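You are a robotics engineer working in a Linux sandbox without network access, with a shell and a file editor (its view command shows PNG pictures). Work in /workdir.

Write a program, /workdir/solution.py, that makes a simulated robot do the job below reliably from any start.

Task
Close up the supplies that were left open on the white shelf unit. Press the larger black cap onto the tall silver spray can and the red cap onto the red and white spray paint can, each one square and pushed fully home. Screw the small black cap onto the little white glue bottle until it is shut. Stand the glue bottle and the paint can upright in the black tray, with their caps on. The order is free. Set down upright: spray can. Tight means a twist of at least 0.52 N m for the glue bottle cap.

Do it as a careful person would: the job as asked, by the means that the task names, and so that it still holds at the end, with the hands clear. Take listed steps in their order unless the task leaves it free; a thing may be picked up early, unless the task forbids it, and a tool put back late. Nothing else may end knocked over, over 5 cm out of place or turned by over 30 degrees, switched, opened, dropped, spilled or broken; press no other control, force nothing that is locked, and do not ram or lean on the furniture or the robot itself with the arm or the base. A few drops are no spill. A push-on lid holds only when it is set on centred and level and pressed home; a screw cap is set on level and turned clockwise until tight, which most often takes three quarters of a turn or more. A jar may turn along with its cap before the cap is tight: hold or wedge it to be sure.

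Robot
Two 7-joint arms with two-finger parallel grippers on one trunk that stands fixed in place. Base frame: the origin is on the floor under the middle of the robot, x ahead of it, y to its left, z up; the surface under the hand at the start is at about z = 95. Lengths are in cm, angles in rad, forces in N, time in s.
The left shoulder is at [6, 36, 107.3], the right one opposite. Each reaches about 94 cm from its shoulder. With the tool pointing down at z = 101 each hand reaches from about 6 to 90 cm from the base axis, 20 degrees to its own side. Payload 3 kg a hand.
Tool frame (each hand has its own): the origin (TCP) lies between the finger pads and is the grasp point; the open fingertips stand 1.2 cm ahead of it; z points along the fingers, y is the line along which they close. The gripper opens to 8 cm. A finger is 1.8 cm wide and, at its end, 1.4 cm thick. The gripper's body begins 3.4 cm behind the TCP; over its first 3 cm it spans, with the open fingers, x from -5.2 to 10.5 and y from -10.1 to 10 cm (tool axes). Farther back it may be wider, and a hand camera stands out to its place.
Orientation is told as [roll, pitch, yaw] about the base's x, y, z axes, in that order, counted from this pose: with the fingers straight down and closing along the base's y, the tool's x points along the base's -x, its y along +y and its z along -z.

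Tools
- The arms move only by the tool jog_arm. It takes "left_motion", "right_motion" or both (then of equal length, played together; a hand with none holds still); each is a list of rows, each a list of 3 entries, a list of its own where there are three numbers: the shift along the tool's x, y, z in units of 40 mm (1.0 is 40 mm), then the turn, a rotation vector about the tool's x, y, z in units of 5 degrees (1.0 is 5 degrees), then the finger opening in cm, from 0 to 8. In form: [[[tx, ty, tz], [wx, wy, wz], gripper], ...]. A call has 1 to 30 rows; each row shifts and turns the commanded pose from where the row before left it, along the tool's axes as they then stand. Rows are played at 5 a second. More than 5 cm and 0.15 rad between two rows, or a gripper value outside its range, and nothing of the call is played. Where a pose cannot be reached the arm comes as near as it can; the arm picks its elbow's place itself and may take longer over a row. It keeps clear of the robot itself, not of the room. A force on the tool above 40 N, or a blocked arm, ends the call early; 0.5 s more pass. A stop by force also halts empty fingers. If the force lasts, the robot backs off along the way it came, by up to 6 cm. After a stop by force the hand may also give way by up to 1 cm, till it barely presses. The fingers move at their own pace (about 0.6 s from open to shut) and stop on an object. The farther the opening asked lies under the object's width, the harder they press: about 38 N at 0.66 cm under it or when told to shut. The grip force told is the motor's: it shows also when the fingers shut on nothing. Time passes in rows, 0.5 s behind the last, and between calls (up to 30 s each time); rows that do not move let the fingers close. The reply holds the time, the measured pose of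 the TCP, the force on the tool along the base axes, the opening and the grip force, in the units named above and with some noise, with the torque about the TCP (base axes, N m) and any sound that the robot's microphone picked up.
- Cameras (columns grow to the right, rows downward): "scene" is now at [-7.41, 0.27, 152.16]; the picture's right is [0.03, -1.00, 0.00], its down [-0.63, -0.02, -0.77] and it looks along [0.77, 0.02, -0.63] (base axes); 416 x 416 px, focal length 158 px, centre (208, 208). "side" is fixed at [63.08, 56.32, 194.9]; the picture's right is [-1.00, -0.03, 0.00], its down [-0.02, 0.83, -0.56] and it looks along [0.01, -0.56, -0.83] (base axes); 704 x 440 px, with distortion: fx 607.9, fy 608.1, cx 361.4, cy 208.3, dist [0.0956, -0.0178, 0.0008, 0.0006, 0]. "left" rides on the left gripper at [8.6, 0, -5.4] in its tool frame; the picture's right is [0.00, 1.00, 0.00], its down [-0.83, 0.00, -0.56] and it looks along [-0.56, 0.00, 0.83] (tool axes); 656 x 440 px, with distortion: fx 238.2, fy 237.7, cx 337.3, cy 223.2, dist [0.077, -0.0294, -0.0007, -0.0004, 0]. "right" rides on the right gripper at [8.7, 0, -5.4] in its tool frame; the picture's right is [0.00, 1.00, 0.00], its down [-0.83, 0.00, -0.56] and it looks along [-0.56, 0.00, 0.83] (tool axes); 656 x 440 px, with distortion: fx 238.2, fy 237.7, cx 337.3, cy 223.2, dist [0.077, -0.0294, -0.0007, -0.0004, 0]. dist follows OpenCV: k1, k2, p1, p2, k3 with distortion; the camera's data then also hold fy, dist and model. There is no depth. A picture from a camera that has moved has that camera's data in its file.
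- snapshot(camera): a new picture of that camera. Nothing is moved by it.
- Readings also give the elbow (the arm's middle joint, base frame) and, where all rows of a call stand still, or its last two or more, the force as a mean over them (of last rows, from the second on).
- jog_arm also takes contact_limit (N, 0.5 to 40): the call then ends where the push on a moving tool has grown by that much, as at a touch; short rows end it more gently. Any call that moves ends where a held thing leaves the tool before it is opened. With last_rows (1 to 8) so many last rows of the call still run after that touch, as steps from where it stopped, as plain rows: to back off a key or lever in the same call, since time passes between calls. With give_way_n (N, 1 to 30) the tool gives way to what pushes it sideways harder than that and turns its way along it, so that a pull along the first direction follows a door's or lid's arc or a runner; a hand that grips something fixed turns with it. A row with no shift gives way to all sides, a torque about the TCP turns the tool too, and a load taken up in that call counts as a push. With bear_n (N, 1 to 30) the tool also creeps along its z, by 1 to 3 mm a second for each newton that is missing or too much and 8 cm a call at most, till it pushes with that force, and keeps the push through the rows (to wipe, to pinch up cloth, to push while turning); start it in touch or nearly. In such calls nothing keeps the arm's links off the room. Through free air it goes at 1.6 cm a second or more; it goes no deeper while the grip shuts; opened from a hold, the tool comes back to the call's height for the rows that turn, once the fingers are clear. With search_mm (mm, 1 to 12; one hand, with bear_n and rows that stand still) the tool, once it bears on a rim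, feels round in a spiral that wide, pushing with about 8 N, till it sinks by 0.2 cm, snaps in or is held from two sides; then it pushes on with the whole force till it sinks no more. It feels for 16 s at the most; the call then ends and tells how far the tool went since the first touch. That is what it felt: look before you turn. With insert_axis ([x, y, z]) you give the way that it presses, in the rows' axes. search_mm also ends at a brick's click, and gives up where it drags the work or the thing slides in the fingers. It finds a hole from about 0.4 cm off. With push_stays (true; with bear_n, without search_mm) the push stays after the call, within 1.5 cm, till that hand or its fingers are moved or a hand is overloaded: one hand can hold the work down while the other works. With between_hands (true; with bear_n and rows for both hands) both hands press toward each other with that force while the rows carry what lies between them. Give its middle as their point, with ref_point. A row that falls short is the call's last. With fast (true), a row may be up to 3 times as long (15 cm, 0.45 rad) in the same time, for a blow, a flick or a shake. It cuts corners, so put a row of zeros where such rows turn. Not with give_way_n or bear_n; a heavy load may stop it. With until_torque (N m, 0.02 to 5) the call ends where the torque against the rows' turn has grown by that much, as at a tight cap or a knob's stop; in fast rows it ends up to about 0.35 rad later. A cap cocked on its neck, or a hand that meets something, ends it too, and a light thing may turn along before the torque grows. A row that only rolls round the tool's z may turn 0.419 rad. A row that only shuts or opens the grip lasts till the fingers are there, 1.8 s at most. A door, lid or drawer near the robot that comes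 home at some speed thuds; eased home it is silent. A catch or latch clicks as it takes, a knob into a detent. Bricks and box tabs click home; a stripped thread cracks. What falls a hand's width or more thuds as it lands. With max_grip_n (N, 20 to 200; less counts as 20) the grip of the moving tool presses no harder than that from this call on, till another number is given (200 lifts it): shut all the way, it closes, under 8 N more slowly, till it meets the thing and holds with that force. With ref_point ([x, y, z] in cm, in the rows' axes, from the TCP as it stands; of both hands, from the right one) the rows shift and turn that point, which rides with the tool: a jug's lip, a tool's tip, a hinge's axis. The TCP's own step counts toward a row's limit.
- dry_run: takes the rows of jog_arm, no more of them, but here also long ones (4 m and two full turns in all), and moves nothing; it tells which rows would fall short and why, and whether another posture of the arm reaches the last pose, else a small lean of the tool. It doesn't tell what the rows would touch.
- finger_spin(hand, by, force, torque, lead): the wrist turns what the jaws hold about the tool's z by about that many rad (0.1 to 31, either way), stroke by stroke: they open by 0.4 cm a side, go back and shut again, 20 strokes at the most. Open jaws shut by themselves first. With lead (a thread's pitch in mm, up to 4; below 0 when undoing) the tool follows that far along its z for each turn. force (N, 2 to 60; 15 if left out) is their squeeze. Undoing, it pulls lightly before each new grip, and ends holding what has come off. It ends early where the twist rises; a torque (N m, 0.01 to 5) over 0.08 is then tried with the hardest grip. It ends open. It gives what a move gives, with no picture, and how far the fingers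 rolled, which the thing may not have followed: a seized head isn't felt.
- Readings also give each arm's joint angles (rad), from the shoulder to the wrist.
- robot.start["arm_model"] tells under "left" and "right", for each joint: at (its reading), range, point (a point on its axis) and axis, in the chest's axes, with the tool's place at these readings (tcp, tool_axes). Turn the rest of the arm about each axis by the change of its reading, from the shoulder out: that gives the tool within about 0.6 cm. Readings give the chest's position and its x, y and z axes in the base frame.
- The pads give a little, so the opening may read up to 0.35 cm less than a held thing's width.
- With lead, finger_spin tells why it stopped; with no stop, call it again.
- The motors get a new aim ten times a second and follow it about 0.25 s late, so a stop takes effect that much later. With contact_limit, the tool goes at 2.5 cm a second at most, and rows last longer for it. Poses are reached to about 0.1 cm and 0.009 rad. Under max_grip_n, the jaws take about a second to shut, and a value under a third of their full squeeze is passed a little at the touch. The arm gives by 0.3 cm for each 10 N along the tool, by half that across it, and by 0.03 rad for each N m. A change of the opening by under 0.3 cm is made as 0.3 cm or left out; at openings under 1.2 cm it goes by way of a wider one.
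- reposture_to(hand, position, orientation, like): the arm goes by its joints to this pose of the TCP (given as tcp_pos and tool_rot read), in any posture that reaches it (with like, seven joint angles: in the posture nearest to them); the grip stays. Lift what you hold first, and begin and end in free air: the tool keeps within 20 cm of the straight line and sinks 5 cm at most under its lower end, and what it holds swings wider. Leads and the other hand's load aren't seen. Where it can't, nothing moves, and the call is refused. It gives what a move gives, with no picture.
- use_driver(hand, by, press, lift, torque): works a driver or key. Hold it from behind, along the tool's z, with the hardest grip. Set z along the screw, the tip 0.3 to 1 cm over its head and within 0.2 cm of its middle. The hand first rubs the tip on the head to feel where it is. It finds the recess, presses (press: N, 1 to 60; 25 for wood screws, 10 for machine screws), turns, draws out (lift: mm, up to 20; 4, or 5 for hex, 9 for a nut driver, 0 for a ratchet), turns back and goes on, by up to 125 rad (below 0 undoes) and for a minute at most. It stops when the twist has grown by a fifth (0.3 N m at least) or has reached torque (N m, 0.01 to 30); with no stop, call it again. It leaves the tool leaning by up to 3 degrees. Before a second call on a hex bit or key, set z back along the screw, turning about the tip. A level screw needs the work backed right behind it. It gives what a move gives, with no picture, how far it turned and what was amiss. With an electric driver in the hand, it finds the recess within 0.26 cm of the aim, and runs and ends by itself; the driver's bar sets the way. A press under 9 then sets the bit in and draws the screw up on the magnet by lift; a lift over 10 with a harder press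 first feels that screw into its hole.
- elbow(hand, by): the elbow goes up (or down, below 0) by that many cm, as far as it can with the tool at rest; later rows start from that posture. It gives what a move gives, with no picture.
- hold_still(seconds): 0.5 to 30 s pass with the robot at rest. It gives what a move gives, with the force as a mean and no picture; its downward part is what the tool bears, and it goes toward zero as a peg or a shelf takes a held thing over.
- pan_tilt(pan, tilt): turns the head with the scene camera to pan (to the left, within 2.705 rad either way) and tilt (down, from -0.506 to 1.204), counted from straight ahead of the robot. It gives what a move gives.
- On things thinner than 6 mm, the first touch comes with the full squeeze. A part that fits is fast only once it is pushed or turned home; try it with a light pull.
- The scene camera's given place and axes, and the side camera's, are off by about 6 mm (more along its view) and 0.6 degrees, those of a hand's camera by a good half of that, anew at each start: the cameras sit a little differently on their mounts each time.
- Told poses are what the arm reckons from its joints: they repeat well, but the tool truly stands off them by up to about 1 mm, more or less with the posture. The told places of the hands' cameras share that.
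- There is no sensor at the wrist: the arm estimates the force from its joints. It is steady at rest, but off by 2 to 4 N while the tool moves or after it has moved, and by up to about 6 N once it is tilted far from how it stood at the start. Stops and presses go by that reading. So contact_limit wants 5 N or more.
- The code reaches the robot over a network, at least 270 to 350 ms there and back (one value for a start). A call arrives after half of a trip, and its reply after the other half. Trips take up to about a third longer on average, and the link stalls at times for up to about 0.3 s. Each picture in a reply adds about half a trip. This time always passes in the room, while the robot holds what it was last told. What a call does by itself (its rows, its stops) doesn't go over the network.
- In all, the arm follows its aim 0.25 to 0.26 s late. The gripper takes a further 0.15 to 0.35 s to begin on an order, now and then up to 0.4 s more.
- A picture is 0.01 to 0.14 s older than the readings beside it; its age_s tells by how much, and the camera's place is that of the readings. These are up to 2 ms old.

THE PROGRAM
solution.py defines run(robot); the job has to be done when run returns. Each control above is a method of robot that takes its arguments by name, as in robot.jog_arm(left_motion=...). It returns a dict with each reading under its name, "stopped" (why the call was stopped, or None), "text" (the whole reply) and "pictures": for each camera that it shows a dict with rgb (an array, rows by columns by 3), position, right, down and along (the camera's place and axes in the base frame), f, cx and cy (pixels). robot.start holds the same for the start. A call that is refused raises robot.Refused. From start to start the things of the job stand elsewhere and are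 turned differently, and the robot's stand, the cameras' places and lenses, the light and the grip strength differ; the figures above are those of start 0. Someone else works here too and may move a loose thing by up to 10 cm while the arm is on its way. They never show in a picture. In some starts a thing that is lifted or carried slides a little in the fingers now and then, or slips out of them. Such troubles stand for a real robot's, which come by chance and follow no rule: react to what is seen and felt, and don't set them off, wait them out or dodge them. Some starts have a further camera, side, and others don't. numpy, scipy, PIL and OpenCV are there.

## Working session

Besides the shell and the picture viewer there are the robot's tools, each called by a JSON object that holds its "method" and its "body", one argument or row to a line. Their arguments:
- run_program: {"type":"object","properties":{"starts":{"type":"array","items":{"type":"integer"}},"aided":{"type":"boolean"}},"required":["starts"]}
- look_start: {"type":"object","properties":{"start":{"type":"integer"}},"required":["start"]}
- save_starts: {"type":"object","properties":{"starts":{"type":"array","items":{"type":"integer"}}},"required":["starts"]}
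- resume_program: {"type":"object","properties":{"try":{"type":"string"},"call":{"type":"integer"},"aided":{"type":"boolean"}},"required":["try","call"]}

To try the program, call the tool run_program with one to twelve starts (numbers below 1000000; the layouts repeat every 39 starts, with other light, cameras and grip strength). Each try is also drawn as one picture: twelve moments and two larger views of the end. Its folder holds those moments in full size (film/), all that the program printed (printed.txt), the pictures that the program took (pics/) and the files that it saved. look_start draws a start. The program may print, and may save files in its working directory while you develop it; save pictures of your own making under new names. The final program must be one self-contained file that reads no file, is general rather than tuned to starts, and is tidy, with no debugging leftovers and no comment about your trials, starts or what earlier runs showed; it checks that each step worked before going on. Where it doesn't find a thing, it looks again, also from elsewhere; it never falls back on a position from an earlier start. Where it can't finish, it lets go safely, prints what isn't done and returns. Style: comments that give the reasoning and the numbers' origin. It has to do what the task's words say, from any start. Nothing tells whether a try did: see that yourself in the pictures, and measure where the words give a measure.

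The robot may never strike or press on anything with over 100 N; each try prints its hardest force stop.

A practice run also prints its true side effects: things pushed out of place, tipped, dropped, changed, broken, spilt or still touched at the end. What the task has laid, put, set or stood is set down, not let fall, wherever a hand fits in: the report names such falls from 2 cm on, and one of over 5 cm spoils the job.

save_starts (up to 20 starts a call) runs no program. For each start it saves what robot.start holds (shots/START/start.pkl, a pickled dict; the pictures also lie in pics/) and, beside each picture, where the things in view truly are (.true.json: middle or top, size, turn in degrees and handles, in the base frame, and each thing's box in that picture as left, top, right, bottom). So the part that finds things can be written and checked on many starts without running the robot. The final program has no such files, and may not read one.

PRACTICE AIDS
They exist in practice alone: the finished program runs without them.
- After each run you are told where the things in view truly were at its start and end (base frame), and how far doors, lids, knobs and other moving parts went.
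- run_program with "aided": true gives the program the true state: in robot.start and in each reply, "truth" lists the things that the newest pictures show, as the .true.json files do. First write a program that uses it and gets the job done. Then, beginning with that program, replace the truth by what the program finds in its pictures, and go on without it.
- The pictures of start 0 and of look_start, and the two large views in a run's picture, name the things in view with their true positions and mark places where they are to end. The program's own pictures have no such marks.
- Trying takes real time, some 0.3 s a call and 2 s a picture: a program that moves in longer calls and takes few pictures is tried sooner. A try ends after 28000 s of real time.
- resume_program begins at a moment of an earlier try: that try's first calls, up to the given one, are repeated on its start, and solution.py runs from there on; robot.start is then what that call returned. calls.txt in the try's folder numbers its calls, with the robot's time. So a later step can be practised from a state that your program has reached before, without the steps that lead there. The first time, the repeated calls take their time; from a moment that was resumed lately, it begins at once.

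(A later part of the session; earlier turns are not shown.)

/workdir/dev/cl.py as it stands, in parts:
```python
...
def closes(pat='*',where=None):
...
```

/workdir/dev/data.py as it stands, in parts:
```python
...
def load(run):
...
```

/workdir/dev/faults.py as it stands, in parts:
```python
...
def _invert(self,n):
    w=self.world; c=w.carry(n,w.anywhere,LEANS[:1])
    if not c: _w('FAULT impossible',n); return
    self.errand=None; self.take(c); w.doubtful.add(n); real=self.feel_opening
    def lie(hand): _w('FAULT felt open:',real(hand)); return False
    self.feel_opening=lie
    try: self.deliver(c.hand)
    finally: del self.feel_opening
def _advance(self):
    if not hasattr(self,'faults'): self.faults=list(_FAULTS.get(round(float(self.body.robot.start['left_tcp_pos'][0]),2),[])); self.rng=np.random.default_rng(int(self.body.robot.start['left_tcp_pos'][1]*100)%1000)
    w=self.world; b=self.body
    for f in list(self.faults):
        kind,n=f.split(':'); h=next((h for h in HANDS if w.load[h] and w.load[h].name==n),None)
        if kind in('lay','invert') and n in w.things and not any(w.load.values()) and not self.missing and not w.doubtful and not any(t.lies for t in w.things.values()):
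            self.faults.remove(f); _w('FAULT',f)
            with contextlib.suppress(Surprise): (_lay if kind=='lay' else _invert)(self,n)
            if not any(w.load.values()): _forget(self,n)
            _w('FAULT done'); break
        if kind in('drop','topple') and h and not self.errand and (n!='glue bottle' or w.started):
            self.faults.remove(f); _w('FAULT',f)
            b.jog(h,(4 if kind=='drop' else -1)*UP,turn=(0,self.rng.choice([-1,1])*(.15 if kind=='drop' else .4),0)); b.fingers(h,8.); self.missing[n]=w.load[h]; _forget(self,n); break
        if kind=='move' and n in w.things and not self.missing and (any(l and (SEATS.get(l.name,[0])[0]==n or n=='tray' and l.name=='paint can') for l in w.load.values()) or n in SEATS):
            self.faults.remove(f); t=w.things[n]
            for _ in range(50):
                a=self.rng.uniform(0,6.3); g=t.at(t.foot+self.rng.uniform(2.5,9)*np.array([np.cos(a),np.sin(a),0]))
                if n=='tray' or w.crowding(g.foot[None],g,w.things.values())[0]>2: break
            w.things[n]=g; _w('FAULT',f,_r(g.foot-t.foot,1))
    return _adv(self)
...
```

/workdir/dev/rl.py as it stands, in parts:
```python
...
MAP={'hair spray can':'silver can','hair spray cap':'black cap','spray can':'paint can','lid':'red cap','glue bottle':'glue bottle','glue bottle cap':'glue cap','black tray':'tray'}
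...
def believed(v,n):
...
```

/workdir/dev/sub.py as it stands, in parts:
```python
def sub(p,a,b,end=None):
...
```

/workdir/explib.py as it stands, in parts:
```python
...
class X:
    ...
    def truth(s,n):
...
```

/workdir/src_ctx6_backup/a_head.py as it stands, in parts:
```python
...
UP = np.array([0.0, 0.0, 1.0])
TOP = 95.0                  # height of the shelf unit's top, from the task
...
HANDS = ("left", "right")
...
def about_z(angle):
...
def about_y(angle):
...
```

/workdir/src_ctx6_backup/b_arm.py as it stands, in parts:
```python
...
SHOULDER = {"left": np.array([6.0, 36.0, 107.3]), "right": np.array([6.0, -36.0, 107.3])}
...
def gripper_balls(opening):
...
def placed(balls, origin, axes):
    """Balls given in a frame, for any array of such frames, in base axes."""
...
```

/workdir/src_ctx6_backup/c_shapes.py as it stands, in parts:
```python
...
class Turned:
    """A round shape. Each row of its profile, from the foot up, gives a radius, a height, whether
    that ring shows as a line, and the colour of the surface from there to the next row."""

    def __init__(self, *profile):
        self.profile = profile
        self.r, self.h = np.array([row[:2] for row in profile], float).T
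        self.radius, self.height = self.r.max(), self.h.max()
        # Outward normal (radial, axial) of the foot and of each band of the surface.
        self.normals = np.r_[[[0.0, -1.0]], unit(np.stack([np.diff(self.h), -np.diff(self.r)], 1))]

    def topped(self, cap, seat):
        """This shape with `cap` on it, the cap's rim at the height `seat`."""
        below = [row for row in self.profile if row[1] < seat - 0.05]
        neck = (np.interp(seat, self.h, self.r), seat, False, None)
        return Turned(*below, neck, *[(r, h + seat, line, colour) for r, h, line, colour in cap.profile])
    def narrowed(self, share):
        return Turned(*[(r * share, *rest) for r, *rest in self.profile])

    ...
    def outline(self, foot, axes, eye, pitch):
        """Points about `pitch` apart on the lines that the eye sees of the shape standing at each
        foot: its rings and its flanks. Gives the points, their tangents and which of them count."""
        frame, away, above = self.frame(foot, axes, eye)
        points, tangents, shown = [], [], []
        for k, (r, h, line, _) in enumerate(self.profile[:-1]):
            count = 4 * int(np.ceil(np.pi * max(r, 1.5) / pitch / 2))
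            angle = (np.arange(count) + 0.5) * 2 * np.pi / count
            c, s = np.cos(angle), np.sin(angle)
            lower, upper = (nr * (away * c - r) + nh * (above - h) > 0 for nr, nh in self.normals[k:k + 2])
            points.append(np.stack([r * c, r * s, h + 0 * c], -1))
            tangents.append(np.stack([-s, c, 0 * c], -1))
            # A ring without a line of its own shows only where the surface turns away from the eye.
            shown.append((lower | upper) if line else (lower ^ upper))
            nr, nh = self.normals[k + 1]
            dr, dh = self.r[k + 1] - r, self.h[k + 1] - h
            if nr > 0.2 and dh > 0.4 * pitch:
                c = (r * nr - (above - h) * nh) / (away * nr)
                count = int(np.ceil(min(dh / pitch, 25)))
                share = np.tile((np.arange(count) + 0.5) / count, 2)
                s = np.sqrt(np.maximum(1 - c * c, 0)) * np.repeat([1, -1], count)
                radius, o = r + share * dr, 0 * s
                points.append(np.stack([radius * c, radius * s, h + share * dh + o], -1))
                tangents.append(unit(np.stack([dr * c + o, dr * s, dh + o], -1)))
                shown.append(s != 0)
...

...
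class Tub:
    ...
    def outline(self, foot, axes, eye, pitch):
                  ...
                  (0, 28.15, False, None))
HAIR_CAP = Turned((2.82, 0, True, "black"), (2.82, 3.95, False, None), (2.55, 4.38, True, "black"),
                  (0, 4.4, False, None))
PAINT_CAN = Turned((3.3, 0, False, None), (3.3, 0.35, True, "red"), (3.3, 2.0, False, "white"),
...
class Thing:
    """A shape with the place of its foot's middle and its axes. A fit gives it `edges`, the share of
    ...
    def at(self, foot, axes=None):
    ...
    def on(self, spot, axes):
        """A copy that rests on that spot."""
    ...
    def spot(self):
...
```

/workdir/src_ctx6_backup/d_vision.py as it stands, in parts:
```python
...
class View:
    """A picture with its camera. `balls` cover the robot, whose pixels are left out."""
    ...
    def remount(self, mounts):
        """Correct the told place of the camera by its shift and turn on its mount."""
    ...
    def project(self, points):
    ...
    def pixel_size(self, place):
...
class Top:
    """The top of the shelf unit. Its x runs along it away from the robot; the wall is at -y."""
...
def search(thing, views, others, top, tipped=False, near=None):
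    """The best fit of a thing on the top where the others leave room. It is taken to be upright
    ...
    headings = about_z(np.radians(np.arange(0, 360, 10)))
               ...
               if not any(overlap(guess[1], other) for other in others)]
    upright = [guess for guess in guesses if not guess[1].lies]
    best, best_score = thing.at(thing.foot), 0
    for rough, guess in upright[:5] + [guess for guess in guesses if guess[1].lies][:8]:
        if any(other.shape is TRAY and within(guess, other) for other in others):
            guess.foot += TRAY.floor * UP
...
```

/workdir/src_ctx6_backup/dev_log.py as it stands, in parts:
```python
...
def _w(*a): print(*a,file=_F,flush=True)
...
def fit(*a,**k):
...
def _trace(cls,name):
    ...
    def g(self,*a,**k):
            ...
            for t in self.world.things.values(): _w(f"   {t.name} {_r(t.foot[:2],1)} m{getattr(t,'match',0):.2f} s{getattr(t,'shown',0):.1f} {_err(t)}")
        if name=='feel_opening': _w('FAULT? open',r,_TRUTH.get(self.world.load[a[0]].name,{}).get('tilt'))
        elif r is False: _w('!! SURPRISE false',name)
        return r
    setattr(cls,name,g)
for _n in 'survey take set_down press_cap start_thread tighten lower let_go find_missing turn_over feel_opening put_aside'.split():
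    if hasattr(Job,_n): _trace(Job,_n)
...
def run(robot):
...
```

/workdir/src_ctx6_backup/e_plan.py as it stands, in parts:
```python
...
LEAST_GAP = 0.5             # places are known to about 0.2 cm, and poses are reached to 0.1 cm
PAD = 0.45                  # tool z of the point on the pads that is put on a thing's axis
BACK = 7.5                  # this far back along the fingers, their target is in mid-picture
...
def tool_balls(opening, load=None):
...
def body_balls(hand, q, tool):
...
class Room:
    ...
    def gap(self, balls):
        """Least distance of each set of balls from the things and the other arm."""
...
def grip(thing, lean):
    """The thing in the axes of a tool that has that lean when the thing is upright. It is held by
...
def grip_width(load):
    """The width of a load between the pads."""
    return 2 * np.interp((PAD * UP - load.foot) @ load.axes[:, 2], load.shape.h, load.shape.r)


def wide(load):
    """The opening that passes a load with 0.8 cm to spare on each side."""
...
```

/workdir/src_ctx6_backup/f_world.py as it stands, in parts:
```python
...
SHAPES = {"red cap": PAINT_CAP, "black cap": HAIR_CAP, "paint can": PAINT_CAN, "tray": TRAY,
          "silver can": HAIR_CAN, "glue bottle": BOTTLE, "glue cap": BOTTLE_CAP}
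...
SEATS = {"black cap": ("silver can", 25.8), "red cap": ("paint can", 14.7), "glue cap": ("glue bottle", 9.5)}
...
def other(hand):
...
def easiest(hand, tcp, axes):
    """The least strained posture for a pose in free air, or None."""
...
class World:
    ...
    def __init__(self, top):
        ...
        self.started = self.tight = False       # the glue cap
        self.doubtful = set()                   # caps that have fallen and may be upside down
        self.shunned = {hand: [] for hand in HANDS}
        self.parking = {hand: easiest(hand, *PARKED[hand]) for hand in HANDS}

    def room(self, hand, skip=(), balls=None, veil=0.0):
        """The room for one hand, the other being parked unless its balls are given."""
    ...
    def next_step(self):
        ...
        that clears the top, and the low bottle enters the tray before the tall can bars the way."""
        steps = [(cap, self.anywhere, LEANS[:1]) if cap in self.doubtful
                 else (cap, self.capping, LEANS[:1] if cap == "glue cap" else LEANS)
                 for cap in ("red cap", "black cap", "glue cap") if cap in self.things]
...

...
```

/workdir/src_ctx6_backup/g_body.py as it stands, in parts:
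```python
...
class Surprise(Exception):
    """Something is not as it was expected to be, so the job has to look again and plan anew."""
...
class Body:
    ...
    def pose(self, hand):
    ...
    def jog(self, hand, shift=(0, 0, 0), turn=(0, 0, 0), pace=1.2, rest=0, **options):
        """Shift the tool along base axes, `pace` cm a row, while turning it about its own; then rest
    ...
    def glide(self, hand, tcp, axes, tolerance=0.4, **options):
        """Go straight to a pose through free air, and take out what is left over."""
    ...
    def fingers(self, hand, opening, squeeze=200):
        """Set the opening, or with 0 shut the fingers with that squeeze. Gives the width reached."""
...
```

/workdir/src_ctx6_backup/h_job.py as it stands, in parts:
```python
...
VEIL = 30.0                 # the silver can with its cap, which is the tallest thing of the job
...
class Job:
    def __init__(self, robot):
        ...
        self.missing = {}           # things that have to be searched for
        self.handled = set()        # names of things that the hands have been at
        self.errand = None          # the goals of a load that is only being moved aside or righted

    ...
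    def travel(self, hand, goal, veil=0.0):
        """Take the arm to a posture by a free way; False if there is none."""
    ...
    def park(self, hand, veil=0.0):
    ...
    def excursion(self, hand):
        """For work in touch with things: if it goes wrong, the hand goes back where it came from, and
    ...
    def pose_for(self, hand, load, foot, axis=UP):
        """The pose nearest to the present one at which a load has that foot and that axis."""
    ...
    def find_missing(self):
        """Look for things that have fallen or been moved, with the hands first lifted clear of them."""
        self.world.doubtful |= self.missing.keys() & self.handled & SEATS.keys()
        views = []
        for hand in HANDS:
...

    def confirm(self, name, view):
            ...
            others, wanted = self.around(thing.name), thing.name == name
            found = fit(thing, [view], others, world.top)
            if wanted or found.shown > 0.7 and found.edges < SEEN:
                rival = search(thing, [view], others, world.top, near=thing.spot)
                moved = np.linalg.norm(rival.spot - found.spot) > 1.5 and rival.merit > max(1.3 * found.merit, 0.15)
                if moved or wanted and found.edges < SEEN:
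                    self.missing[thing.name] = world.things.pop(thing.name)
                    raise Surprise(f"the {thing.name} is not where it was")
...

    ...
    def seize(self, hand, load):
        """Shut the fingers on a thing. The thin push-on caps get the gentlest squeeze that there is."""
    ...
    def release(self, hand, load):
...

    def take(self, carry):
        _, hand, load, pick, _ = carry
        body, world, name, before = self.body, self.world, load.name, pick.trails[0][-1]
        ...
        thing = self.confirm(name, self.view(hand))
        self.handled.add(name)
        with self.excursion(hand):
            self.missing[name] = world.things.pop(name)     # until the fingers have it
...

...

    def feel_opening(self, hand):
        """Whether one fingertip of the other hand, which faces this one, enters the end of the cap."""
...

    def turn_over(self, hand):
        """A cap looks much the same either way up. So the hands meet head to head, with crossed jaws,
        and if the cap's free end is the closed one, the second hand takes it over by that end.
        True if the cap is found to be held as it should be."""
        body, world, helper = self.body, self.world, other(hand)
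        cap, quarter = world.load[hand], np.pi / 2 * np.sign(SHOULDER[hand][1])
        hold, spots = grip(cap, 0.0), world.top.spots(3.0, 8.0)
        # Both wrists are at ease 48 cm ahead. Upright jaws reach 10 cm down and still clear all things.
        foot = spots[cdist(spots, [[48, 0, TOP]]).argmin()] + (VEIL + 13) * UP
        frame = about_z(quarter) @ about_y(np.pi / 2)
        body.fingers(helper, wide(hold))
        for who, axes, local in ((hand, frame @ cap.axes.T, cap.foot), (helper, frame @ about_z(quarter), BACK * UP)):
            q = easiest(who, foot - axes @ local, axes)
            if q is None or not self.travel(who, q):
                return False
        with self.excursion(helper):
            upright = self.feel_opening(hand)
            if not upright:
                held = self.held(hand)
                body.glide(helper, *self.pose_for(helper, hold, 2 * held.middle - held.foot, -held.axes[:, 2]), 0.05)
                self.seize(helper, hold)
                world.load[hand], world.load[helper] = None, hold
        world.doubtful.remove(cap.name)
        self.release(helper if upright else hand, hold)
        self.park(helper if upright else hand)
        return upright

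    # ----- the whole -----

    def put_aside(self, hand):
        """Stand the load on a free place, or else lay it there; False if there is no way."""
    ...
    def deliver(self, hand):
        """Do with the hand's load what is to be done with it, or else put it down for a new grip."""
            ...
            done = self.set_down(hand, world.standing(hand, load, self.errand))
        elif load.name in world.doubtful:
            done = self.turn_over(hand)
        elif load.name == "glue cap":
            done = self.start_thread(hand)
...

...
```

```bash
cd /workdir && cat dev/sub.py && cat > /tmp/ed.py <<'EOF'
import sys; sys.path.insert(0,'dev')
from sub import sub
H='src/h_job.py'; W='src/f_world.py'
sub(H,'''        self.handled = set()        # names of things that the hands have been at
''','')
sub(H,'''        self.world.doubtful |= self.missing.keys() & self.handled & SEATS.keys()
''','')
sub(H,'''            found = fit(thing, [view], others, world.top)
            if wanted or''','''            found = fit(thing, [view], others, world.top)
            if thing.name in world.doubtful | world.inverted and not thing.lies:
                inverted = fit(thing.on(thing.spot, about_y(np.pi)), [view], others, world.top)
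                found = inverted if inverted.merit > found.merit else found
                found.foot, found.axes = found.spot, np.eye(3)
            if wanted or''')
sub(H,'''    def take(self, carry):
''','''    def feel_top(self, hand, cap):
        """A cap looks much the same either way up, so put one fingertip on its middle: it sinks into
        the open end, and on the closed end the arm gives way by those 0.7 cm, with about 15 N."""
        body, world, (tcp, axes) = self.body, self.world, self.body.pose(hand)
        opening = cap.shape.radius + 0.1        # the other finger then passes the wall by 0.8 cm
        places = cap.foot + cap.shape.height * UP - [[0, side * (opening / 2 + 0.7), 1.2] for side in (1, -1)] @ axes.T
        gaps = world.room(hand, [cap.name]).gap(placed(tool_balls(opening), places, axes))
        place = places[gaps.argmax()]
        with self.excursion(hand):
            if gaps.max() < LEAST_GAP:
                raise Surprise(f"there is no room to feel the {cap.name}")
            body.fingers(hand, opening)
            body.glide(hand, place + UP, axes, 0.05, contact_limit=12)
            body.jog(hand, -1.7 * UP, pace=0.25)
            sunk = body.pose(hand)[0][2] < place[2] - 0.4
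            body.jog(hand, 2 * UP)
        body.glide(hand, tcp, axes)
        world.doubtful.remove(cap.name)
        (world.inverted.add if sunk else world.inverted.discard)(cap.name)

    def take(self, carry):
''')
sub(H,'''        self.handled.add(name)
''','''        if name in world.doubtful and not self.errand:
            return self.feel_top(hand, thing)
        world.doubtful |= {name} & SEATS.keys()
''')
sub(H,'''    def feel_opening(self, hand):''','''    def turn_over(self, hand):
        """Pass a cap that is held by its open end to the other hand. The hands meet head to head, with
        crossed jaws; the second one comes in along the cap's axis, as a soft cap is easily knocked askew."""
        body, world, helper = self.body, self.world, other(hand)
        cap, quarter = world.load[hand], np.pi / 2 * np.sign(SHOULDER[hand][1])
        hold, spots = grip(cap, 0.0), world.top.spots(3.0, 8.0)
        # Both wrists are at ease 48 cm ahead. Upright jaws reach 10 cm down and still clear all things.
        foot = spots[cdist(spots, [[48, 0, TOP]]).argmin()] + (VEIL + 13) * UP
        frame = about_z(quarter) @ about_y(np.pi / 2)
        body.fingers(helper, wide(hold))
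        for who, axes, local in ((hand, frame @ cap.axes.T, cap.foot), (helper, frame @ about_z(quarter), BACK * UP)):
            q = easiest(who, foot - axes @ local, axes)
            # Up here the elbow may be where it likes, as long as the hand has arrived.
            if q is None or not self.travel(who, q) and np.linalg.norm(body.pose(who)[0] + axes @ local - foot) > 2:
                return
        held = self.held(hand)
        tcp, axes = self.pose_for(helper, hold, 2 * held.middle - held.foot, -held.axes[:, 2])
        with self.excursion(helper):
            body.glide(helper, tcp - 5 * axes[:, 2], axes, 0.1)
            body.glide(helper, tcp, axes, 0.05)
            self.seize(helper, hold)
        world.load[hand], world.load[helper] = None, hold
        self.release(hand, hold)
        self.park(hand)

''',end='''    # ----- the whole -----''')
sub(H,'''        elif load.name in world.doubtful:
            done = self.turn_over(hand)
''','''        elif load.name in world.inverted:
            self.turn_over(hand)
            done = False
''')
sub(W,'''        self.doubtful = set()                   # caps that have fallen and may be upside down
''','''        self.doubtful = set()                   # caps that may have turned over since a hand went for them
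        self.inverted = set()                   # caps that were last felt to be upside down
''')
sub(W,'if cap in self.doubtful\n','if cap in self.doubtful | self.inverted\n')
sub('src/e_plan.py','''    """The width of a load between the pads."""
    return 2 * np.interp((PAD * UP - load.foot) @ load.axes[:, 2], load.shape.h, load.shape.r)
''','''    """The width of a load between the pads, which reach at least 0.5 cm down from its top."""
    height = min((PAD * UP - load.foot) @ load.axes[:, 2], load.shape.height - 0.5)
    return 2 * np.interp(height, load.shape.h, load.shape.r)
''')
L='src/dev_log.py'
sub(L,'''        if name=='feel_opening': _w('FAULT? open',r,_TRUTH.get(self.world.load[a[0]].name,{}).get('tilt'))
''','''        if name=='feel_top': _w('FAULT? inverted',a[1].name in self.world.inverted,_TRUTH.get(a[1].name,{}).get('tilt'))
''')
sub(L,'feel_opening put_aside','feel_top put_aside')
sub('dev/faults.py','''    self.errand=None; self.take(c); w.doubtful.add(n); real=self.feel_opening
    def lie(hand): _w('FAULT felt open:',real(hand)); return False
    self.feel_opening=lie
    try: self.deliver(c.hand)
    finally: del self.feel_opening
''','''    self.errand=None; w.inverted.add(n)
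    try: self.take(c); self.deliver(c.hand)
    finally: w.inverted.discard(n)
''')
sub('dev/faults.py',"and not self.missing and not w.doubtful and","and not self.missing and")
EOF
python3 /tmp/ed.py && ./build.sh && grep -n "def turn_over" -B3 -A28 src/h_job.py | tail -8; python3 -c "import lib"
```

```text
def sub(p,a,b,end=None):
    p='/workdir/'+p; s=open(p).read()
    if end is not None:
        i=s.index(a); j=s.index(end,i) if end else len(s); s=s[:i]+b+s[j:]
    else:
        assert a in s,(p,a); s=s.replace(a,b)
    open(p,'w').write(s)
429-        world.load[hand], world.load[helper] = None, hold
430-        self.release(hand, hold)
431-        self.park(hand)
432-
433-    # ----- the whole -----
434-
435-    def put_aside(self, hand):
436-        """Stand the load on a free place, or else lay it there; False if there is no way."""
```

```bash
cd /workdir && cat dev/g2.py | head -20; ls dev/close | grep 022 | tr '\n' ' '; cat > dev/g6.py <<'EOF'
from cl import *
for v in closes('022_*',['take','let_go']):
    for t in v.things:
        T=v.truth.get(t.name)
        if t.name in SEATS and T and (T['tilt']>150 or T['tilt']<3 and v.n%5==0) and np.linalg.norm(t.foot-v.eye)<24:
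            o=[x for x in v.things if x is not t]; t=t.on(np.array([*T['centre'][:2],95.])+[.1,-.1,0],np.eye(3))
            fs=[fit(t.on(t.spot,about_y(a)),[v],o,v.top) for a in (0,np.pi)]
            print(v.run,v.n,t.name,T['tilt'],*[f"| m{f.merit:.2f} e{f.edges:.2f} err{np.linalg.norm(f.spot[:2]-T['centre'][:2])*10:.1f}" for f in fs])
EOF
python3 dev/g2.py 022 >/dev/null 2>&1; python3 dev/g6.py 2>&1 | sort -k5,5n | awk '!s[$1 $3 $5]++ || $5>100' | head -40
```

```text
# collect the close pictures of runs into dev/close/RUN.pkl
import pickle,glob,os,sys,collections
os.makedirs('dev/close',exist_ok=True); C=collections.Counter()
for d in sorted(glob.glob(f'runs/{sys.argv[1]}*')):
    if not os.path.exists(d+'/log.pkl'): continue
    D=pickle.load(open(d+'/log.pkl','rb'))
    S=[s for s in D['snaps'] if s['camera']!='scene' and not any(x in s['where'] for x in('survey','tour','find_missing','<listcomp>'))]
    C.update(tuple(s['where'][-3:]) for s in S)
    pickle.dump(dict(top=D['top'],snaps=S),open(f'dev/close/{os.path.basename(d)}.pkl','wb'))
print(C)
022_start16 35 black cap 0 | m0.32 e0.77 err0.6 | m0.21 e0.42 err1.4
022_start16 35 red cap 0 | m0.00 e0.00 err1.4 | m0.00 e0.00 err1.4
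022_start16 95 glue cap 0 | m0.28 e0.77 err1.7 | m0.28 e0.77 err1.8
022_start17 60 glue cap 0 | m0.21 e0.69 err1.6 | m0.34 e0.69 err1.6
022_start18 120 red cap 0 | m0.32 e0.71 err0.7 | m0.17 e0.51 err3.5
022_start18 430 black cap 0 | m0.01 e0.52 err0.3 | m0.01 e0.54 err2.5
022_start20 100 red cap 0 | m0.34 e0.75 err0.4 | m0.02 e0.46 err1.0
022_start23 200 black cap 0 | m0.30 e0.61 err1.9 | m0.19 e0.39 err1.9
022_start30 80 glue cap 0 | m0.00 e0.00 err1.4 | m0.00 e0.00 err1.4
022_start33 160 glue cap 0 | m0.17 e0.68 err1.0 | m0.33 e0.67 err1.1
022_start16 122 black cap 180 | m0.05 e0.30 err4.0 | m0.15 e0.36 err6.9
022_start16 161 black cap 180 | m0.11 e0.29 err3.9 | m0.16 e0.43 err6.8
022_start16 198 black cap 180 | m0.08 e0.22 err10.9 | m0.05 e0.25 err9.1
022_start16 237 black cap 180 | m0.10 e0.29 err4.1 | m0.08 e0.32 err7.5
022_start16 89 black cap 180 | m0.11 e0.38 err5.0 | m0.08 e0.37 err7.6
022_start20 100 glue cap 180 | m0.40 e0.81 err0.5 | m0.40 e0.81 err0.6
022_start20 126 glue cap 180 | m0.21 e0.67 err1.0 | m0.21 e0.67 err0.9
022_start20 180 glue cap 180 | m0.38 e0.76 err2.2 | m0.38 e0.76 err2.1
022_start20 65 glue cap 180 | m0.38 e0.76 err2.4 | m0.38 e0.76 err2.3
022_start27 132 black cap 180 | m0.15 e0.30 err9.4 | m0.12 e0.36 err1.9
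022_start27 164 black cap 180 | m0.08 e0.30 err2.4 | m0.07 e0.36 err8.4
```

```bash
cd /workdir && cat > dev/g7.py <<'EOF'
from cl import *
from data import draw
ims=[]
for v in closes('022_start[12][67]',['take','let_go']):
    if (v.run[-2:],v.n) in [('16',122),('16',198),('27',132),('27',164)]:
        T=v.truth['black cap']; t=Thing('black cap',HAIR_CAP).on(np.array([*T['centre'][:2],95.]),about_y(np.pi)); print(T)
        P,_,sh=t.shape.outline(t.foot,t.axes,v.eye,.5); uv=v.project(P[sh])
        c=(uv.max(0)+uv.min(0))/2; s=300/((uv.max(0)-uv.min(0)).max()*1.5)
        A=np.array([[s,0,150-s*c[0]],[0,s,150-s*c[1]]]); im=cv2.warpAffine(v.rgb,A,(300,300),flags=cv2.INTER_CUBIC); im=(255*(im/255.)**.6).astype(np.uint8)
        for p in uv@A[:,:2].T+A[:,2]: cv2.circle(im,tuple(int(x*16) for x in p),16,(0,255,0),-1,cv2.LINE_AA,4)
        ims.append(im)
cv2.imwrite('v/m.png',np.hstack(ims)[...,::-1])
EOF
python3 dev/g7.py | cut -c1-200
```

```text
{'name': 'hair spray cap', 'centre': [46.0, 4.0, 97.2], 'size': [6.2, 5.9, 4.4], 'yaw': -25.0, 'tilt': 180, 'foot_top_z': [95.0, 99.4], 'at': 122}
{'name': 'hair spray cap', 'centre': [39.3, -3.1, 97.2], 'size': [6.2, 5.9, 4.4], 'yaw': -67.0, 'tilt': 180, 'foot_top_z': [95.0, 99.4], 'at': 198}
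{'name': 'hair spray cap', 'centre': [61.7, -25.5, 97.2], 'size': [6.2, 5.9, 4.4], 'yaw': 99.0, 'tilt': 180, 'foot_top_z': [95.0, 99.4], 'at': 132}
{'name': 'hair spray cap', 'centre': [61.7, -25.5, 97.2], 'size': [6.2, 5.9, 4.4], 'yaw': 99.0, 'tilt': 180, 'foot_top_z': [95.0, 99.4], 'at': 164}
```

View /workdir/v/m.png

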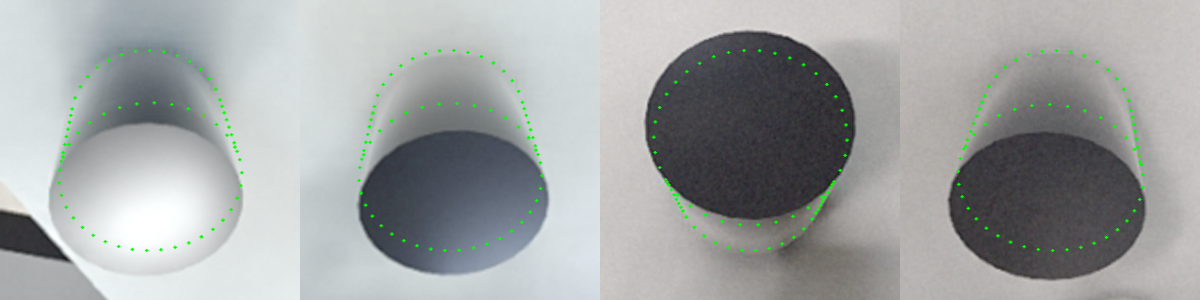

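```bash
cd /workdir && cat > dev/g7.py <<'EOF'
from cl import *
ims=[]; seen={}
for v in closes('022_*',['take','let_go','find_missing']):
  for name in ('black cap','red cap'):
    T=v.truth.get(name)
    if not T or T['centre'][2]>99 or np.linalg.norm(T['centre']-v.eye)>24: continue
    key=(name,round(T['tilt']/90)); c=v.project(np.array([T['centre']]))[0]
    if not(120<c[0]<530 and 80<c[1]<360) or seen.get(key,0)>=(1 if key[1]==0 else 2): continue
    seen[key]=seen.get(key,0)+1; s=240/(10/v.pixel_size(np.array(T['centre'])))
    A=np.array([[s,0,120-s*c[0]],[0,s,120-s*c[1]]]); im=cv2.warpAffine(v.rgb,A,(240,240),flags=cv2.INTER_CUBIC); im=(255*(im/255.)**.6).astype(np.uint8)
    cv2.putText(im,f"{v.run[-2:]} {v.n} t{T['tilt']}",(3,14),0,.5,(0,200,0)); ims.append((key,im))
ims=[i for k,i in sorted(ims,key=lambda x:x[0])]; ims+=[0*ims[0]]*(10-len(ims))
cv2.imwrite('v/m.png',np.vstack([np.hstack(ims[:5]),np.hstack(ims[5:])])[...,::-1])
EOF
python3 dev/g7.py | cut -c1-200
```

```text
(no output)
```

View /workdir/v/m.png

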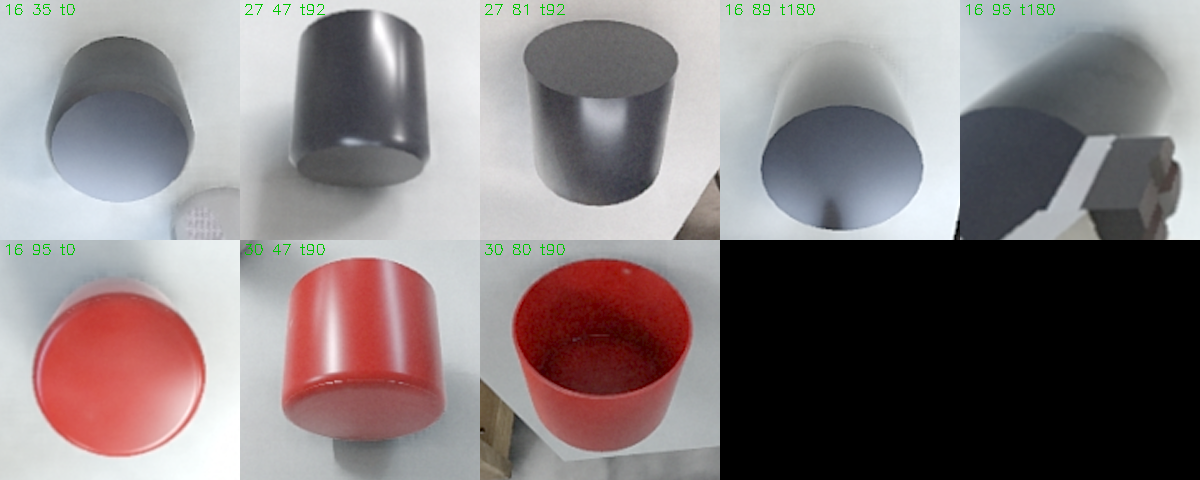

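```bash
cd /workdir && cat > dev/g8.py <<'EOF'
from cl import *
V=[v for v in closes('022_start[12][67]',['take','let_go']) if (T:=v.truth.get('black cap')) and T['tilt']>170 and T['centre'][2]<98 and np.linalg.norm(T['centre']-v.eye)<24]
print(len(V))
for r in (2.82,2.9,2.97,3.05):
  row=[]
  for h in (4.4,4.7,5.0,5.3):
    S=Turned((2.55,0,False,None),(2.75,.45,False,None),(r,h,True,'black'),(0,h+.02,False,None)); E=[]
    for v in V:
        T=v.truth['black cap']; t=Thing('black cap',S,[*T['centre'][:2],95.]); f=fit(t.at(t.foot+[.2,-.2,0]),[v],[x for x in v.things if x.name!=t.name],v.top)
        E.append((f.edges,np.linalg.norm(f.foot-t.foot)*10))
    E=np.array(E); row.append(f"h{h}: e{E[:,0].mean():.2f} min{E[:,0].min():.2f} err{E[:,1].mean():.1f}/{E[:,1].max():.1f}")
  print(r,' | '.join(row))
EOF
python3 dev/g8.py
```

```text
8
2.82 h4.4: e0.36 min0.25 err6.9/8.5 | h4.7: e0.36 min0.22 err6.9/11.4 | h5.0: e0.43 min0.37 err5.2/8.4 | h5.3: e0.48 min0.44 err3.0/5.0
2.9 h4.4: e0.39 min0.30 err7.4/9.3 | h4.7: e0.45 min0.28 err7.3/10.7 | h5.0: e0.51 min0.38 err4.5/6.2 | h5.3: e0.52 min0.42 err2.8/5.1
2.97 h4.4: e0.44 min0.33 err8.2/10.1 | h4.7: e0.55 min0.34 err7.1/8.3 | h5.0: e0.57 min0.32 err5.3/7.9 | h5.3: e0.43 min0.37 err3.1/4.9
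3.05 h4.4: e0.52 min0.41 err8.5/11.0 | h4.7: e0.61 min0.39 err6.9/9.1 | h5.0: e0.48 min0.37 err6.2/8.0 | h5.3: e0.40 min0.34 err4.4/6.4
```

```bash
cd /workdir && sed -i 's/for r in (2.82,2.9,2.97,3.05)/for r in (2.7,2.76,2.82,2.88)/; s/for h in (4.4,4.7,5.0,5.3)/for h in (5.4,5.6,5.8,6.0,6.2)/' dev/g8.py && python3 dev/g8.py; cat > dev/g7.py <<'EOF'
from cl import *
ims=[]
for v in closes('022_start2[134]',['line_up','let_go']):
    t=next((t for t in v.carried if t.name=='black cap'),None) or next((t for t in v.things if t.name=='silver can' and t.shape.height>29 and np.linalg.norm(t.foot+28*UP-v.eye)<22),None)
    if not t: continue
    m=t.foot+t.axes[:,2]*(t.shape.height-2.5); c=v.project(np.array([m]))[0]; s=300/(12/v.pixel_size(m))
    A=np.array([[s,0,150-s*c[0]],[0,s,150-s*c[1]]]); im=cv2.warpAffine(v.rgb,A,(300,300),flags=cv2.INTER_CUBIC); im=(255*(im/255.)**.6).astype(np.uint8)
    P,_,sh=t.shape.outline(t.foot,t.axes,v.eye,.4)
    for p in v.project(P[sh])@A[:,:2].T+A[:,2]: cv2.circle(im,tuple(int(x*16) for x in p),16,(0,255,0),-1,cv2.LINE_AA,4)
    ims.append(im)
cv2.imwrite('v/m.png',np.hstack(ims[:4])[...,::-1])
EOF
python3 dev/g7.py
```

```text
8
2.7 h5.4: e0.40 min0.31 err2.8/4.7 | h5.6: e0.46 min0.32 err1.8/4.1 | h5.8: e0.52 min0.45 err1.7/3.0 | h6.0: e0.54 min0.42 err3.0/4.1 | h6.2: e0.45 min0.36 err4.5/5.9
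2.76 h5.4: e0.46 min0.38 err2.4/3.4 | h5.6: e0.57 min0.47 err1.4/2.5 | h5.8: e0.56 min0.43 err1.7/3.3 | h6.0: e0.44 min0.37 err3.4/4.6 | h6.2: e0.38 min0.30 err5.4/6.4
2.82 h5.4: e0.52 min0.44 err2.3/3.9 | h5.6: e0.56 min0.40 err1.6/3.1 | h5.8: e0.46 min0.39 err2.0/4.0 | h6.0: e0.40 min0.32 err3.9/5.2 | h6.2: e0.36 min0.27 err5.7/7.1
2.88 h5.4: e0.52 min0.42 err2.3/4.0 | h5.6: e0.45 min0.39 err2.0/3.8 | h5.8: e0.38 min0.34 err2.9/4.6 | h6.0: e0.37 min0.28 err4.6/6.0 | h6.2: e0.33 min0.25 err5.8/7.4
```

View /workdir/v/m.png

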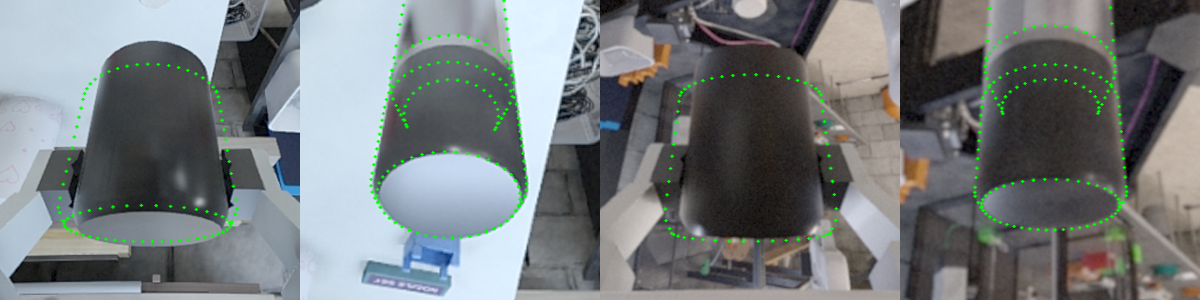

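```bash
cd /workdir && grep -h "^   black cap" runs/022_start{16,27,33}/log.txt | cut -c1-120 | uniq | head -14; cat dev/rl.py | head -30; cat dev/g5.py | head -20
```

```text
   black cap [60.8, 7.1] m0.72 s11.0 err[-0.5, 0.5, 0.0]mm tilt0.0/0 (old)
   black cap [50.8, 11.3] m0.73 s12.0 err[-1.9, -1.3, 0.0]mm tilt0.0/0 (old)
   black cap [56.5, 11.3] m0.74 s12.0 err[-0.7, 0.3, 0.0]mm tilt0.0/0 (old)
import pickle,sys,time,glob
from lib import *
from mont import mont
from data import draw
MAP={'hair spray can':'silver can','hair spray cap':'black cap','spray can':'paint can','lid':'red cap','glue bottle':'glue bottle','glue bottle cap':'glue cap','black tray':'tray'}
def loadrun(run):
    D=pickle.load(open(f'/workdir/runs/{run}/log.pkl','rb')); V={}
    top=Top.__new__(Top); top.middle,top.axes=D['top']
    st=D['start']
    snaps=[dict(n=-k,camera=c,picture=st['pictures'][c],truth=st.get('truth'),q={h:np.array(st[h+'_joint angles']) for h in HANDS},w={h:8 for h in HANDS},mounts=np.zeros((3,6)),things={},where=['start']) for k,c in enumerate(CAMERAS)]+D['snaps']
    for s in snaps:
        B=np.concatenate([body_balls(h,s['q'][h],gripper_balls(s['w'][h])) for h in HANDS])
        v=View(s['camera'],s['picture'],B); v.remount(s['mounts']); v.s=s; v.truth={MAP[t['name']]:t for t in s['truth'] or [] if t['name'] in MAP}; V[s['n']]=v
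    return V,top
def true_thing(v,n):
    t=v.truth[n]; h=SHAPES[n].height if n!='silver can' else 26.3
    f=np.array(t['centre'])-h/2*UP
    if abs(f[2]-95)<.08: f[2]=95
    return Thing(n,SHAPES[n]).at(f,about_z(np.radians(t['yaw'])) if n=='tray' else None)
def believed(v,n):
    f,a,h=v.s['things'][n]; sh=SHAPES[n]
    for cap,(can,seat) in SEATS.items():
        if can==n and h>sh.height+.1: sh=sh.topped(SHAPES[cap],seat)
    return Thing(n,sh).at(f,a)
from cl import *
import collections
S=collections.defaultdict(list); rng=np.random.default_rng(0)
for v in closes('020*',['take']):
    tcp,axes=v.s['pose'][v.camera]
    if v.carried: continue
    c=tcp+axes[:,2]*8; t=min(v.things,key=lambda t:t.shape.distance((c-t.foot)@t.axes))
    if t.name not in v.truth or t.name=='tray': continue
    if t.shape.distance((c-t.foot)@t.axes)>2: continue
    o=[x for x in v.things if x is not t]; f=fit(t,[v],o,v.top); S[t.name,'true'].append((f.edges,f.match))
    for k in range(6):
        a=rng.uniform(0,6.3); g=t.at(t.foot+rng.uniform(2,9)*np.array([np.cos(a),np.sin(a),0]))
        if any(overlap(g,x) for x in o): continue
        g=fit(g,[v],o,v.top)
        if np.linalg.norm(g.foot-f.foot)>.5: S[t.name,'wrong'].append((g.edges,g.match))
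for k,a in sorted(S.items()):
    a=np.array(a); q=[0,10,50] if k[1]=='true' else [50,90,100]
    print(k,len(a),'edges',np.percentile(a[:,0],q).round(2),'match',np.percentile(a[:,1],q).round(2))
```

```bash
cd /workdir && cat > /tmp/ed.py <<'EOF'
import sys; sys.path.insert(0,'dev')
from sub import sub
C='src/c_shapes.py'
sub(C,'''    that ring shows as a line, and the colour of the surface from there to the next row."""

    def __init__(self, *profile):
        self.profile = profile
''','''    that ring shows as a line, and the colour of the surface from there to the next row.
    `skirt` is by how much the foot looks longer when the shape does not stand on it."""

    def __init__(self, *profile, skirt=0.0):
        self.profile, self.skirt = profile, skirt
''')
sub(C,"for r, *rest in self.profile])","for r, *rest in self.profile], skirt=self.skirt)")
sub(C,'''            count = 4 * int(np.ceil(np.pi * max(r, 1.5) / pitch / 2))
''','''            h -= self.skirt * (k == 0 and foot[..., 2].min() > TOP + 1)
            count = 4 * int(np.ceil(np.pi * max(r, 1.5) / pitch / 2))
''')
sub(C,'''(2.55, 4.38, True, "black"),
                  (0, 4.4, False, None))''','''(2.55, 4.38, True, "black"),
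                  (0, 4.4, False, None), skirt=1.25)''')
sub('src/h_job.py',"inverted.merit > found.merit","inverted.edges > found.edges")
EOF
python3 /tmp/ed.py; ./build.sh; python3 dev/g6.py 2>&1 | grep black | sort -k5,5n | head -20
cat > dev/g9.py <<'EOF'
from cl import *
import itertools
for run in sys.argv[1:]:
    D=pickle.load(open(f'runs/{run}/log.pkl','rb')); top=Top.__new__(Top); top.middle,top.axes=D['top']
    for k,g in itertools.groupby(D['snaps'],lambda s:'find_missing' in s['where']):
        g=list(g)[:10]
        if not k or 'black cap' in g[0]['things']: continue
        V=[];T=None
        for s in g:
            v=View(s['camera'],s['picture'],np.concatenate([body_balls(h,s['q'][h],gripper_balls(s['w'][h])) for h in HANDS])); v.remount(s['mounts']); v.s=s; V.append(v)
            T=next((t for t in s['truth'] if t['name']=='hair spray cap'),T)
        if not T or T['centre'][2]>100: continue
        o=[believed(V[0],n) for n in g[0]['things']]
        for skirt in (0,1.25):
            HAIR_CAP.skirt=skirt; f=search(Thing('black cap',HAIR_CAP),V,o,top,True)
            print(run,g[0]['n'],len(V),skirt,'tilt',T['tilt'],'yaw',T['yaw'],f"m{f.match:.2f} e{f.edges:.2f} err",((f.middle-T['centre'])*10).round(1),'axis',f.axes[:,2].round(2),flush=True)
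EOF
python3 dev/g9.py 022_start16 022_start27 022_start33 $(ls runs | grep 021_) 2>&1 | head -20
```

```text
022_start16 35 black cap 0 | m0.32 e0.77 err0.6 | m0.19 e0.39 err1.1
022_start18 430 black cap 0 | m0.01 e0.52 err0.3 | m0.01 e0.52 err2.5
022_start23 200 black cap 0 | m0.30 e0.61 err1.9 | m0.14 e0.28 err1.6
022_start16 122 black cap 180 | m0.05 e0.30 err4.0 | m0.16 e0.54 err1.9
022_start16 161 black cap 180 | m0.11 e0.29 err3.9 | m0.12 e0.47 err3.4
022_start16 198 black cap 180 | m0.08 e0.22 err10.9 | m0.01 e0.41 err1.4
022_start16 237 black cap 180 | m0.10 e0.29 err4.1 | m0.02 e0.45 err1.3
022_start16 89 black cap 180 | m0.11 e0.38 err5.0 | m0.04 e0.66 err0.4
022_start27 132 black cap 180 | m0.15 e0.30 err9.4 | m0.15 e0.54 err1.4
022_start27 164 black cap 180 | m0.08 e0.30 err2.4 | m0.03 e0.67 err1.0
022_start16 164 9 0 tilt 180 yaw -67.0 m0.34 e0.42 err [-2.2  0.2  0. ] axis [0. 0. 1.]
022_start16 164 9 1.25 tilt 180 yaw -67.0 m0.34 e0.42 err [-2.2  0.2  0. ] axis [0. 0. 1.]
022_start16 201 8 0 tilt 180 yaw -67.0 m0.35 e0.40 err [0.9 2.  0. ] axis [0. 0. 1.]
022_start16 201 8 1.25 tilt 180 yaw -67.0 m0.35 e0.40 err [0.9 2.  0. ] axis [0. 0. 1.]
022_start27 49 10 0 tilt 92 yaw -32.0 m0.56 e0.61 err [ -7.6 -12.   -0.8] axis [-0.47 -0.88  0.  ]
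022_start27 49 10 1.25 tilt 92 yaw -32.0 m0.61 e0.67 err [ -8.  -12.5  -0.8] axis [-0.46 -0.89  0.  ]
022_start33 66 10 0 tilt 0 yaw -60.0 m0.77 e0.79 err [-0.3 -0.3  0. ] axis [0. 0. 1.]
022_start33 66 10 1.25 tilt 0 yaw -60.0 m0.77 e0.79 err [-0.3 -0.3  0. ] axis [0. 0. 1.]
021_start6 129 9 0 tilt 0 yaw -45.0 m0.70 e0.78 err [ 0.5 -0.6  0. ] axis [0. 0. 1.]
021_start6 129 9 1.25 tilt 0 yaw -45.0 m0.70 e0.78 err [ 0.5 -0.6  0. ] axis [0. 0. 1.]
```

```bash
cd /workdir && cat > dev/g10.py <<'EOF'
from cl import *
import itertools
INV={v:k for k,v in MAP.items()}
for run in sys.argv[1:]:
    D=pickle.load(open(f'runs/{run}/log.pkl','rb')); top=Top.__new__(Top); top.middle,top.axes=D['top']
    for k,g in itertools.groupby(D['snaps'],lambda s:'find_missing' in s['where']):
      g=list(g)[:10]
      for name in SEATS:
        if not k or name in g[0]['things']: continue
        T=None
        for s in g: T=next((t for t in s['truth'] if t['name']==INV[name]),T)
        if not T or T['centre'][2]>100 or not 70<T['tilt']<110: continue
        V=[]
        for s in g:
            v=View(s['camera'],s['picture'],np.concatenate([body_balls(h,s['q'][h],gripper_balls(s['w'][h])) for h in HANDS])); v.remount(s['mounts']); v.s=s; V.append(v)
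        o=[believed(V[0],n) for n in g[0]['things']]
        f=search(Thing(name,SHAPES[name]),V,o,top,True)
        t=f.on(f.spot-f.shape.skirt*f.axes[:,2],about_z(np.pi)@f.axes)
        for _ in range(3): t=fit(t,V,o,top)
        for x in (f,t): print(run,g[0]['n'],name,'yaw',T['yaw'],f"m{x.match:.3f} e{x.edges:.3f} err",((x.middle-T['centre'])*10).round(1),'axis',x.axes[:,2].round(2),flush=True)
EOF
python3 dev/g10.py 022_start27 022_start30 $(ls runs | grep 021_) 2>&1 | head -20
```

```text
022_start27 49 black cap yaw -32.0 m0.611 e0.674 err [ -8.  -12.5  -0.8] axis [-0.46 -0.89  0.  ]
022_start27 49 black cap yaw -32.0 m0.687 e0.760 err [-0.5 -0.2 -0.8] axis [0.51 0.86 0.  ]
022_start30 49 red cap yaw -150.0 m0.788 e0.797 err [-2.   0.2 -1. ] axis [-0.49  0.87  0.  ]
022_start30 49 red cap yaw -150.0 m0.733 e0.742 err [-1.1 -0.8 -1. ] axis [ 0.49 -0.87  0.  ]
021_start12 249 red cap yaw -61.0 m0.615 e0.619 err [-0.4  1.  -1. ] axis [0.88 0.47 0.  ]
021_start12 249 red cap yaw -61.0 m0.465 e0.627 err [-1.6  0.1 -1. ] axis [-0.87 -0.49  0.  ]
021_start6 39 red cap yaw -65.0 m0.841 e0.862 err [-1.2 -0.9  0. ] axis [-0.91 -0.42  0.  ]
021_start6 39 red cap yaw -65.0 m0.750 e0.766 err [-0.2 -0.5  0. ] axis [0.91 0.42 0.  ]
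021_start6 236 glue cap yaw 106.0 m0.644 e0.679 err [-0.5 -1.6 -2.2] axis [0.96 0.27 0.  ]
021_start6 236 glue cap yaw 106.0 m0.499 e0.680 err [-0.8 -1.7 -2.2] axis [-0.97 -0.26  0.  ]
```

```bash
cd /workdir && cat > /tmp/ed.py <<'EOF'
import sys; sys.path.insert(0,'dev')
from sub import sub
H='src/h_job.py'
sub(H,'''            self.turn_over(hand)
            done = False
''','''            done = self.turn_over(hand)
''')
sub(H,'''- foot) > 2:
                return
''','''- foot) > 2:
                return False
''')
sub(H,'''        self.release(hand, hold)
        self.park(hand)
''','''        self.release(hand, hold)
        self.park(hand)
        return self.put_aside(helper)
''')
sub(H,'''        """Pass a cap that is held by its open end to the other hand. The hands meet head to head, with
        crossed jaws; the second one comes in along the cap's axis, as a soft cap is easily knocked askew."""''',
'''        """Pass a cap that is held by its open end to the other hand, which sets it down. The hands meet
        head to head with crossed jaws, and along the cap's axis, as a soft cap is easily knocked askew."""''')
sub('src/d_vision.py','''    upright = [guess for guess in guesses if not guess[1].lies]
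    best, best_score = thing.at(thing.foot), 0
    for rough, guess in upright[:5] + [guess for guess in guesses if guess[1].lies][:8]:
''','''    upright, lying = ([guess for guess in guesses if guess[1].lies == lies] for lies in (False, True))
    # The two ends of a lying thing look much alike, so it is also tried the other way round.
    twins = [(rough, guess.on(guess.spot - guess.shape.skirt * guess.axes[:, 2], about_z(np.pi) @ guess.axes))
             for rough, guess in lying[:4]]
    best, best_score = thing.at(thing.foot), 0
    for rough, guess in upright[:5] + lying[:8] + twins:
''')
EOF
python3 /tmp/ed.py; ./build.sh; python3 dev/g10.py 022_start27 | head -2
python3 dev/faults.py "{16:['invert:black cap'],18:['invert:red cap'],27:['lay:black cap'],30:['lay:red cap'],19:['invert:glue cap'],25:['drop:red cap'],26:['lay:glue cap'],34:['invert:black cap']}"; grep -n "^_FAULTS" solution.py | cut -c1-300
```

```text
022_start27 49 black cap yaw -32.0 m0.687 e0.759 err [-0.5 -0.2 -0.8] axis [0.51 0.86 0.  ]
022_start27 49 black cap yaw -32.0 m0.612 e0.674 err [ -8.  -12.5  -0.8] axis [-0.46 -0.89  0.  ]
1930:_FAULTS={33.14: ['invert:black cap'], 33.31: ['invert:red cap'], 46.12: ['lay:black cap'], 43.94: ['lay:red cap'], 55.01: ['invert:glue cap'], 42.1: ['drop:red cap'], 39.35: ['lay:glue cap'], 46.57: ['invert:black cap']}
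```

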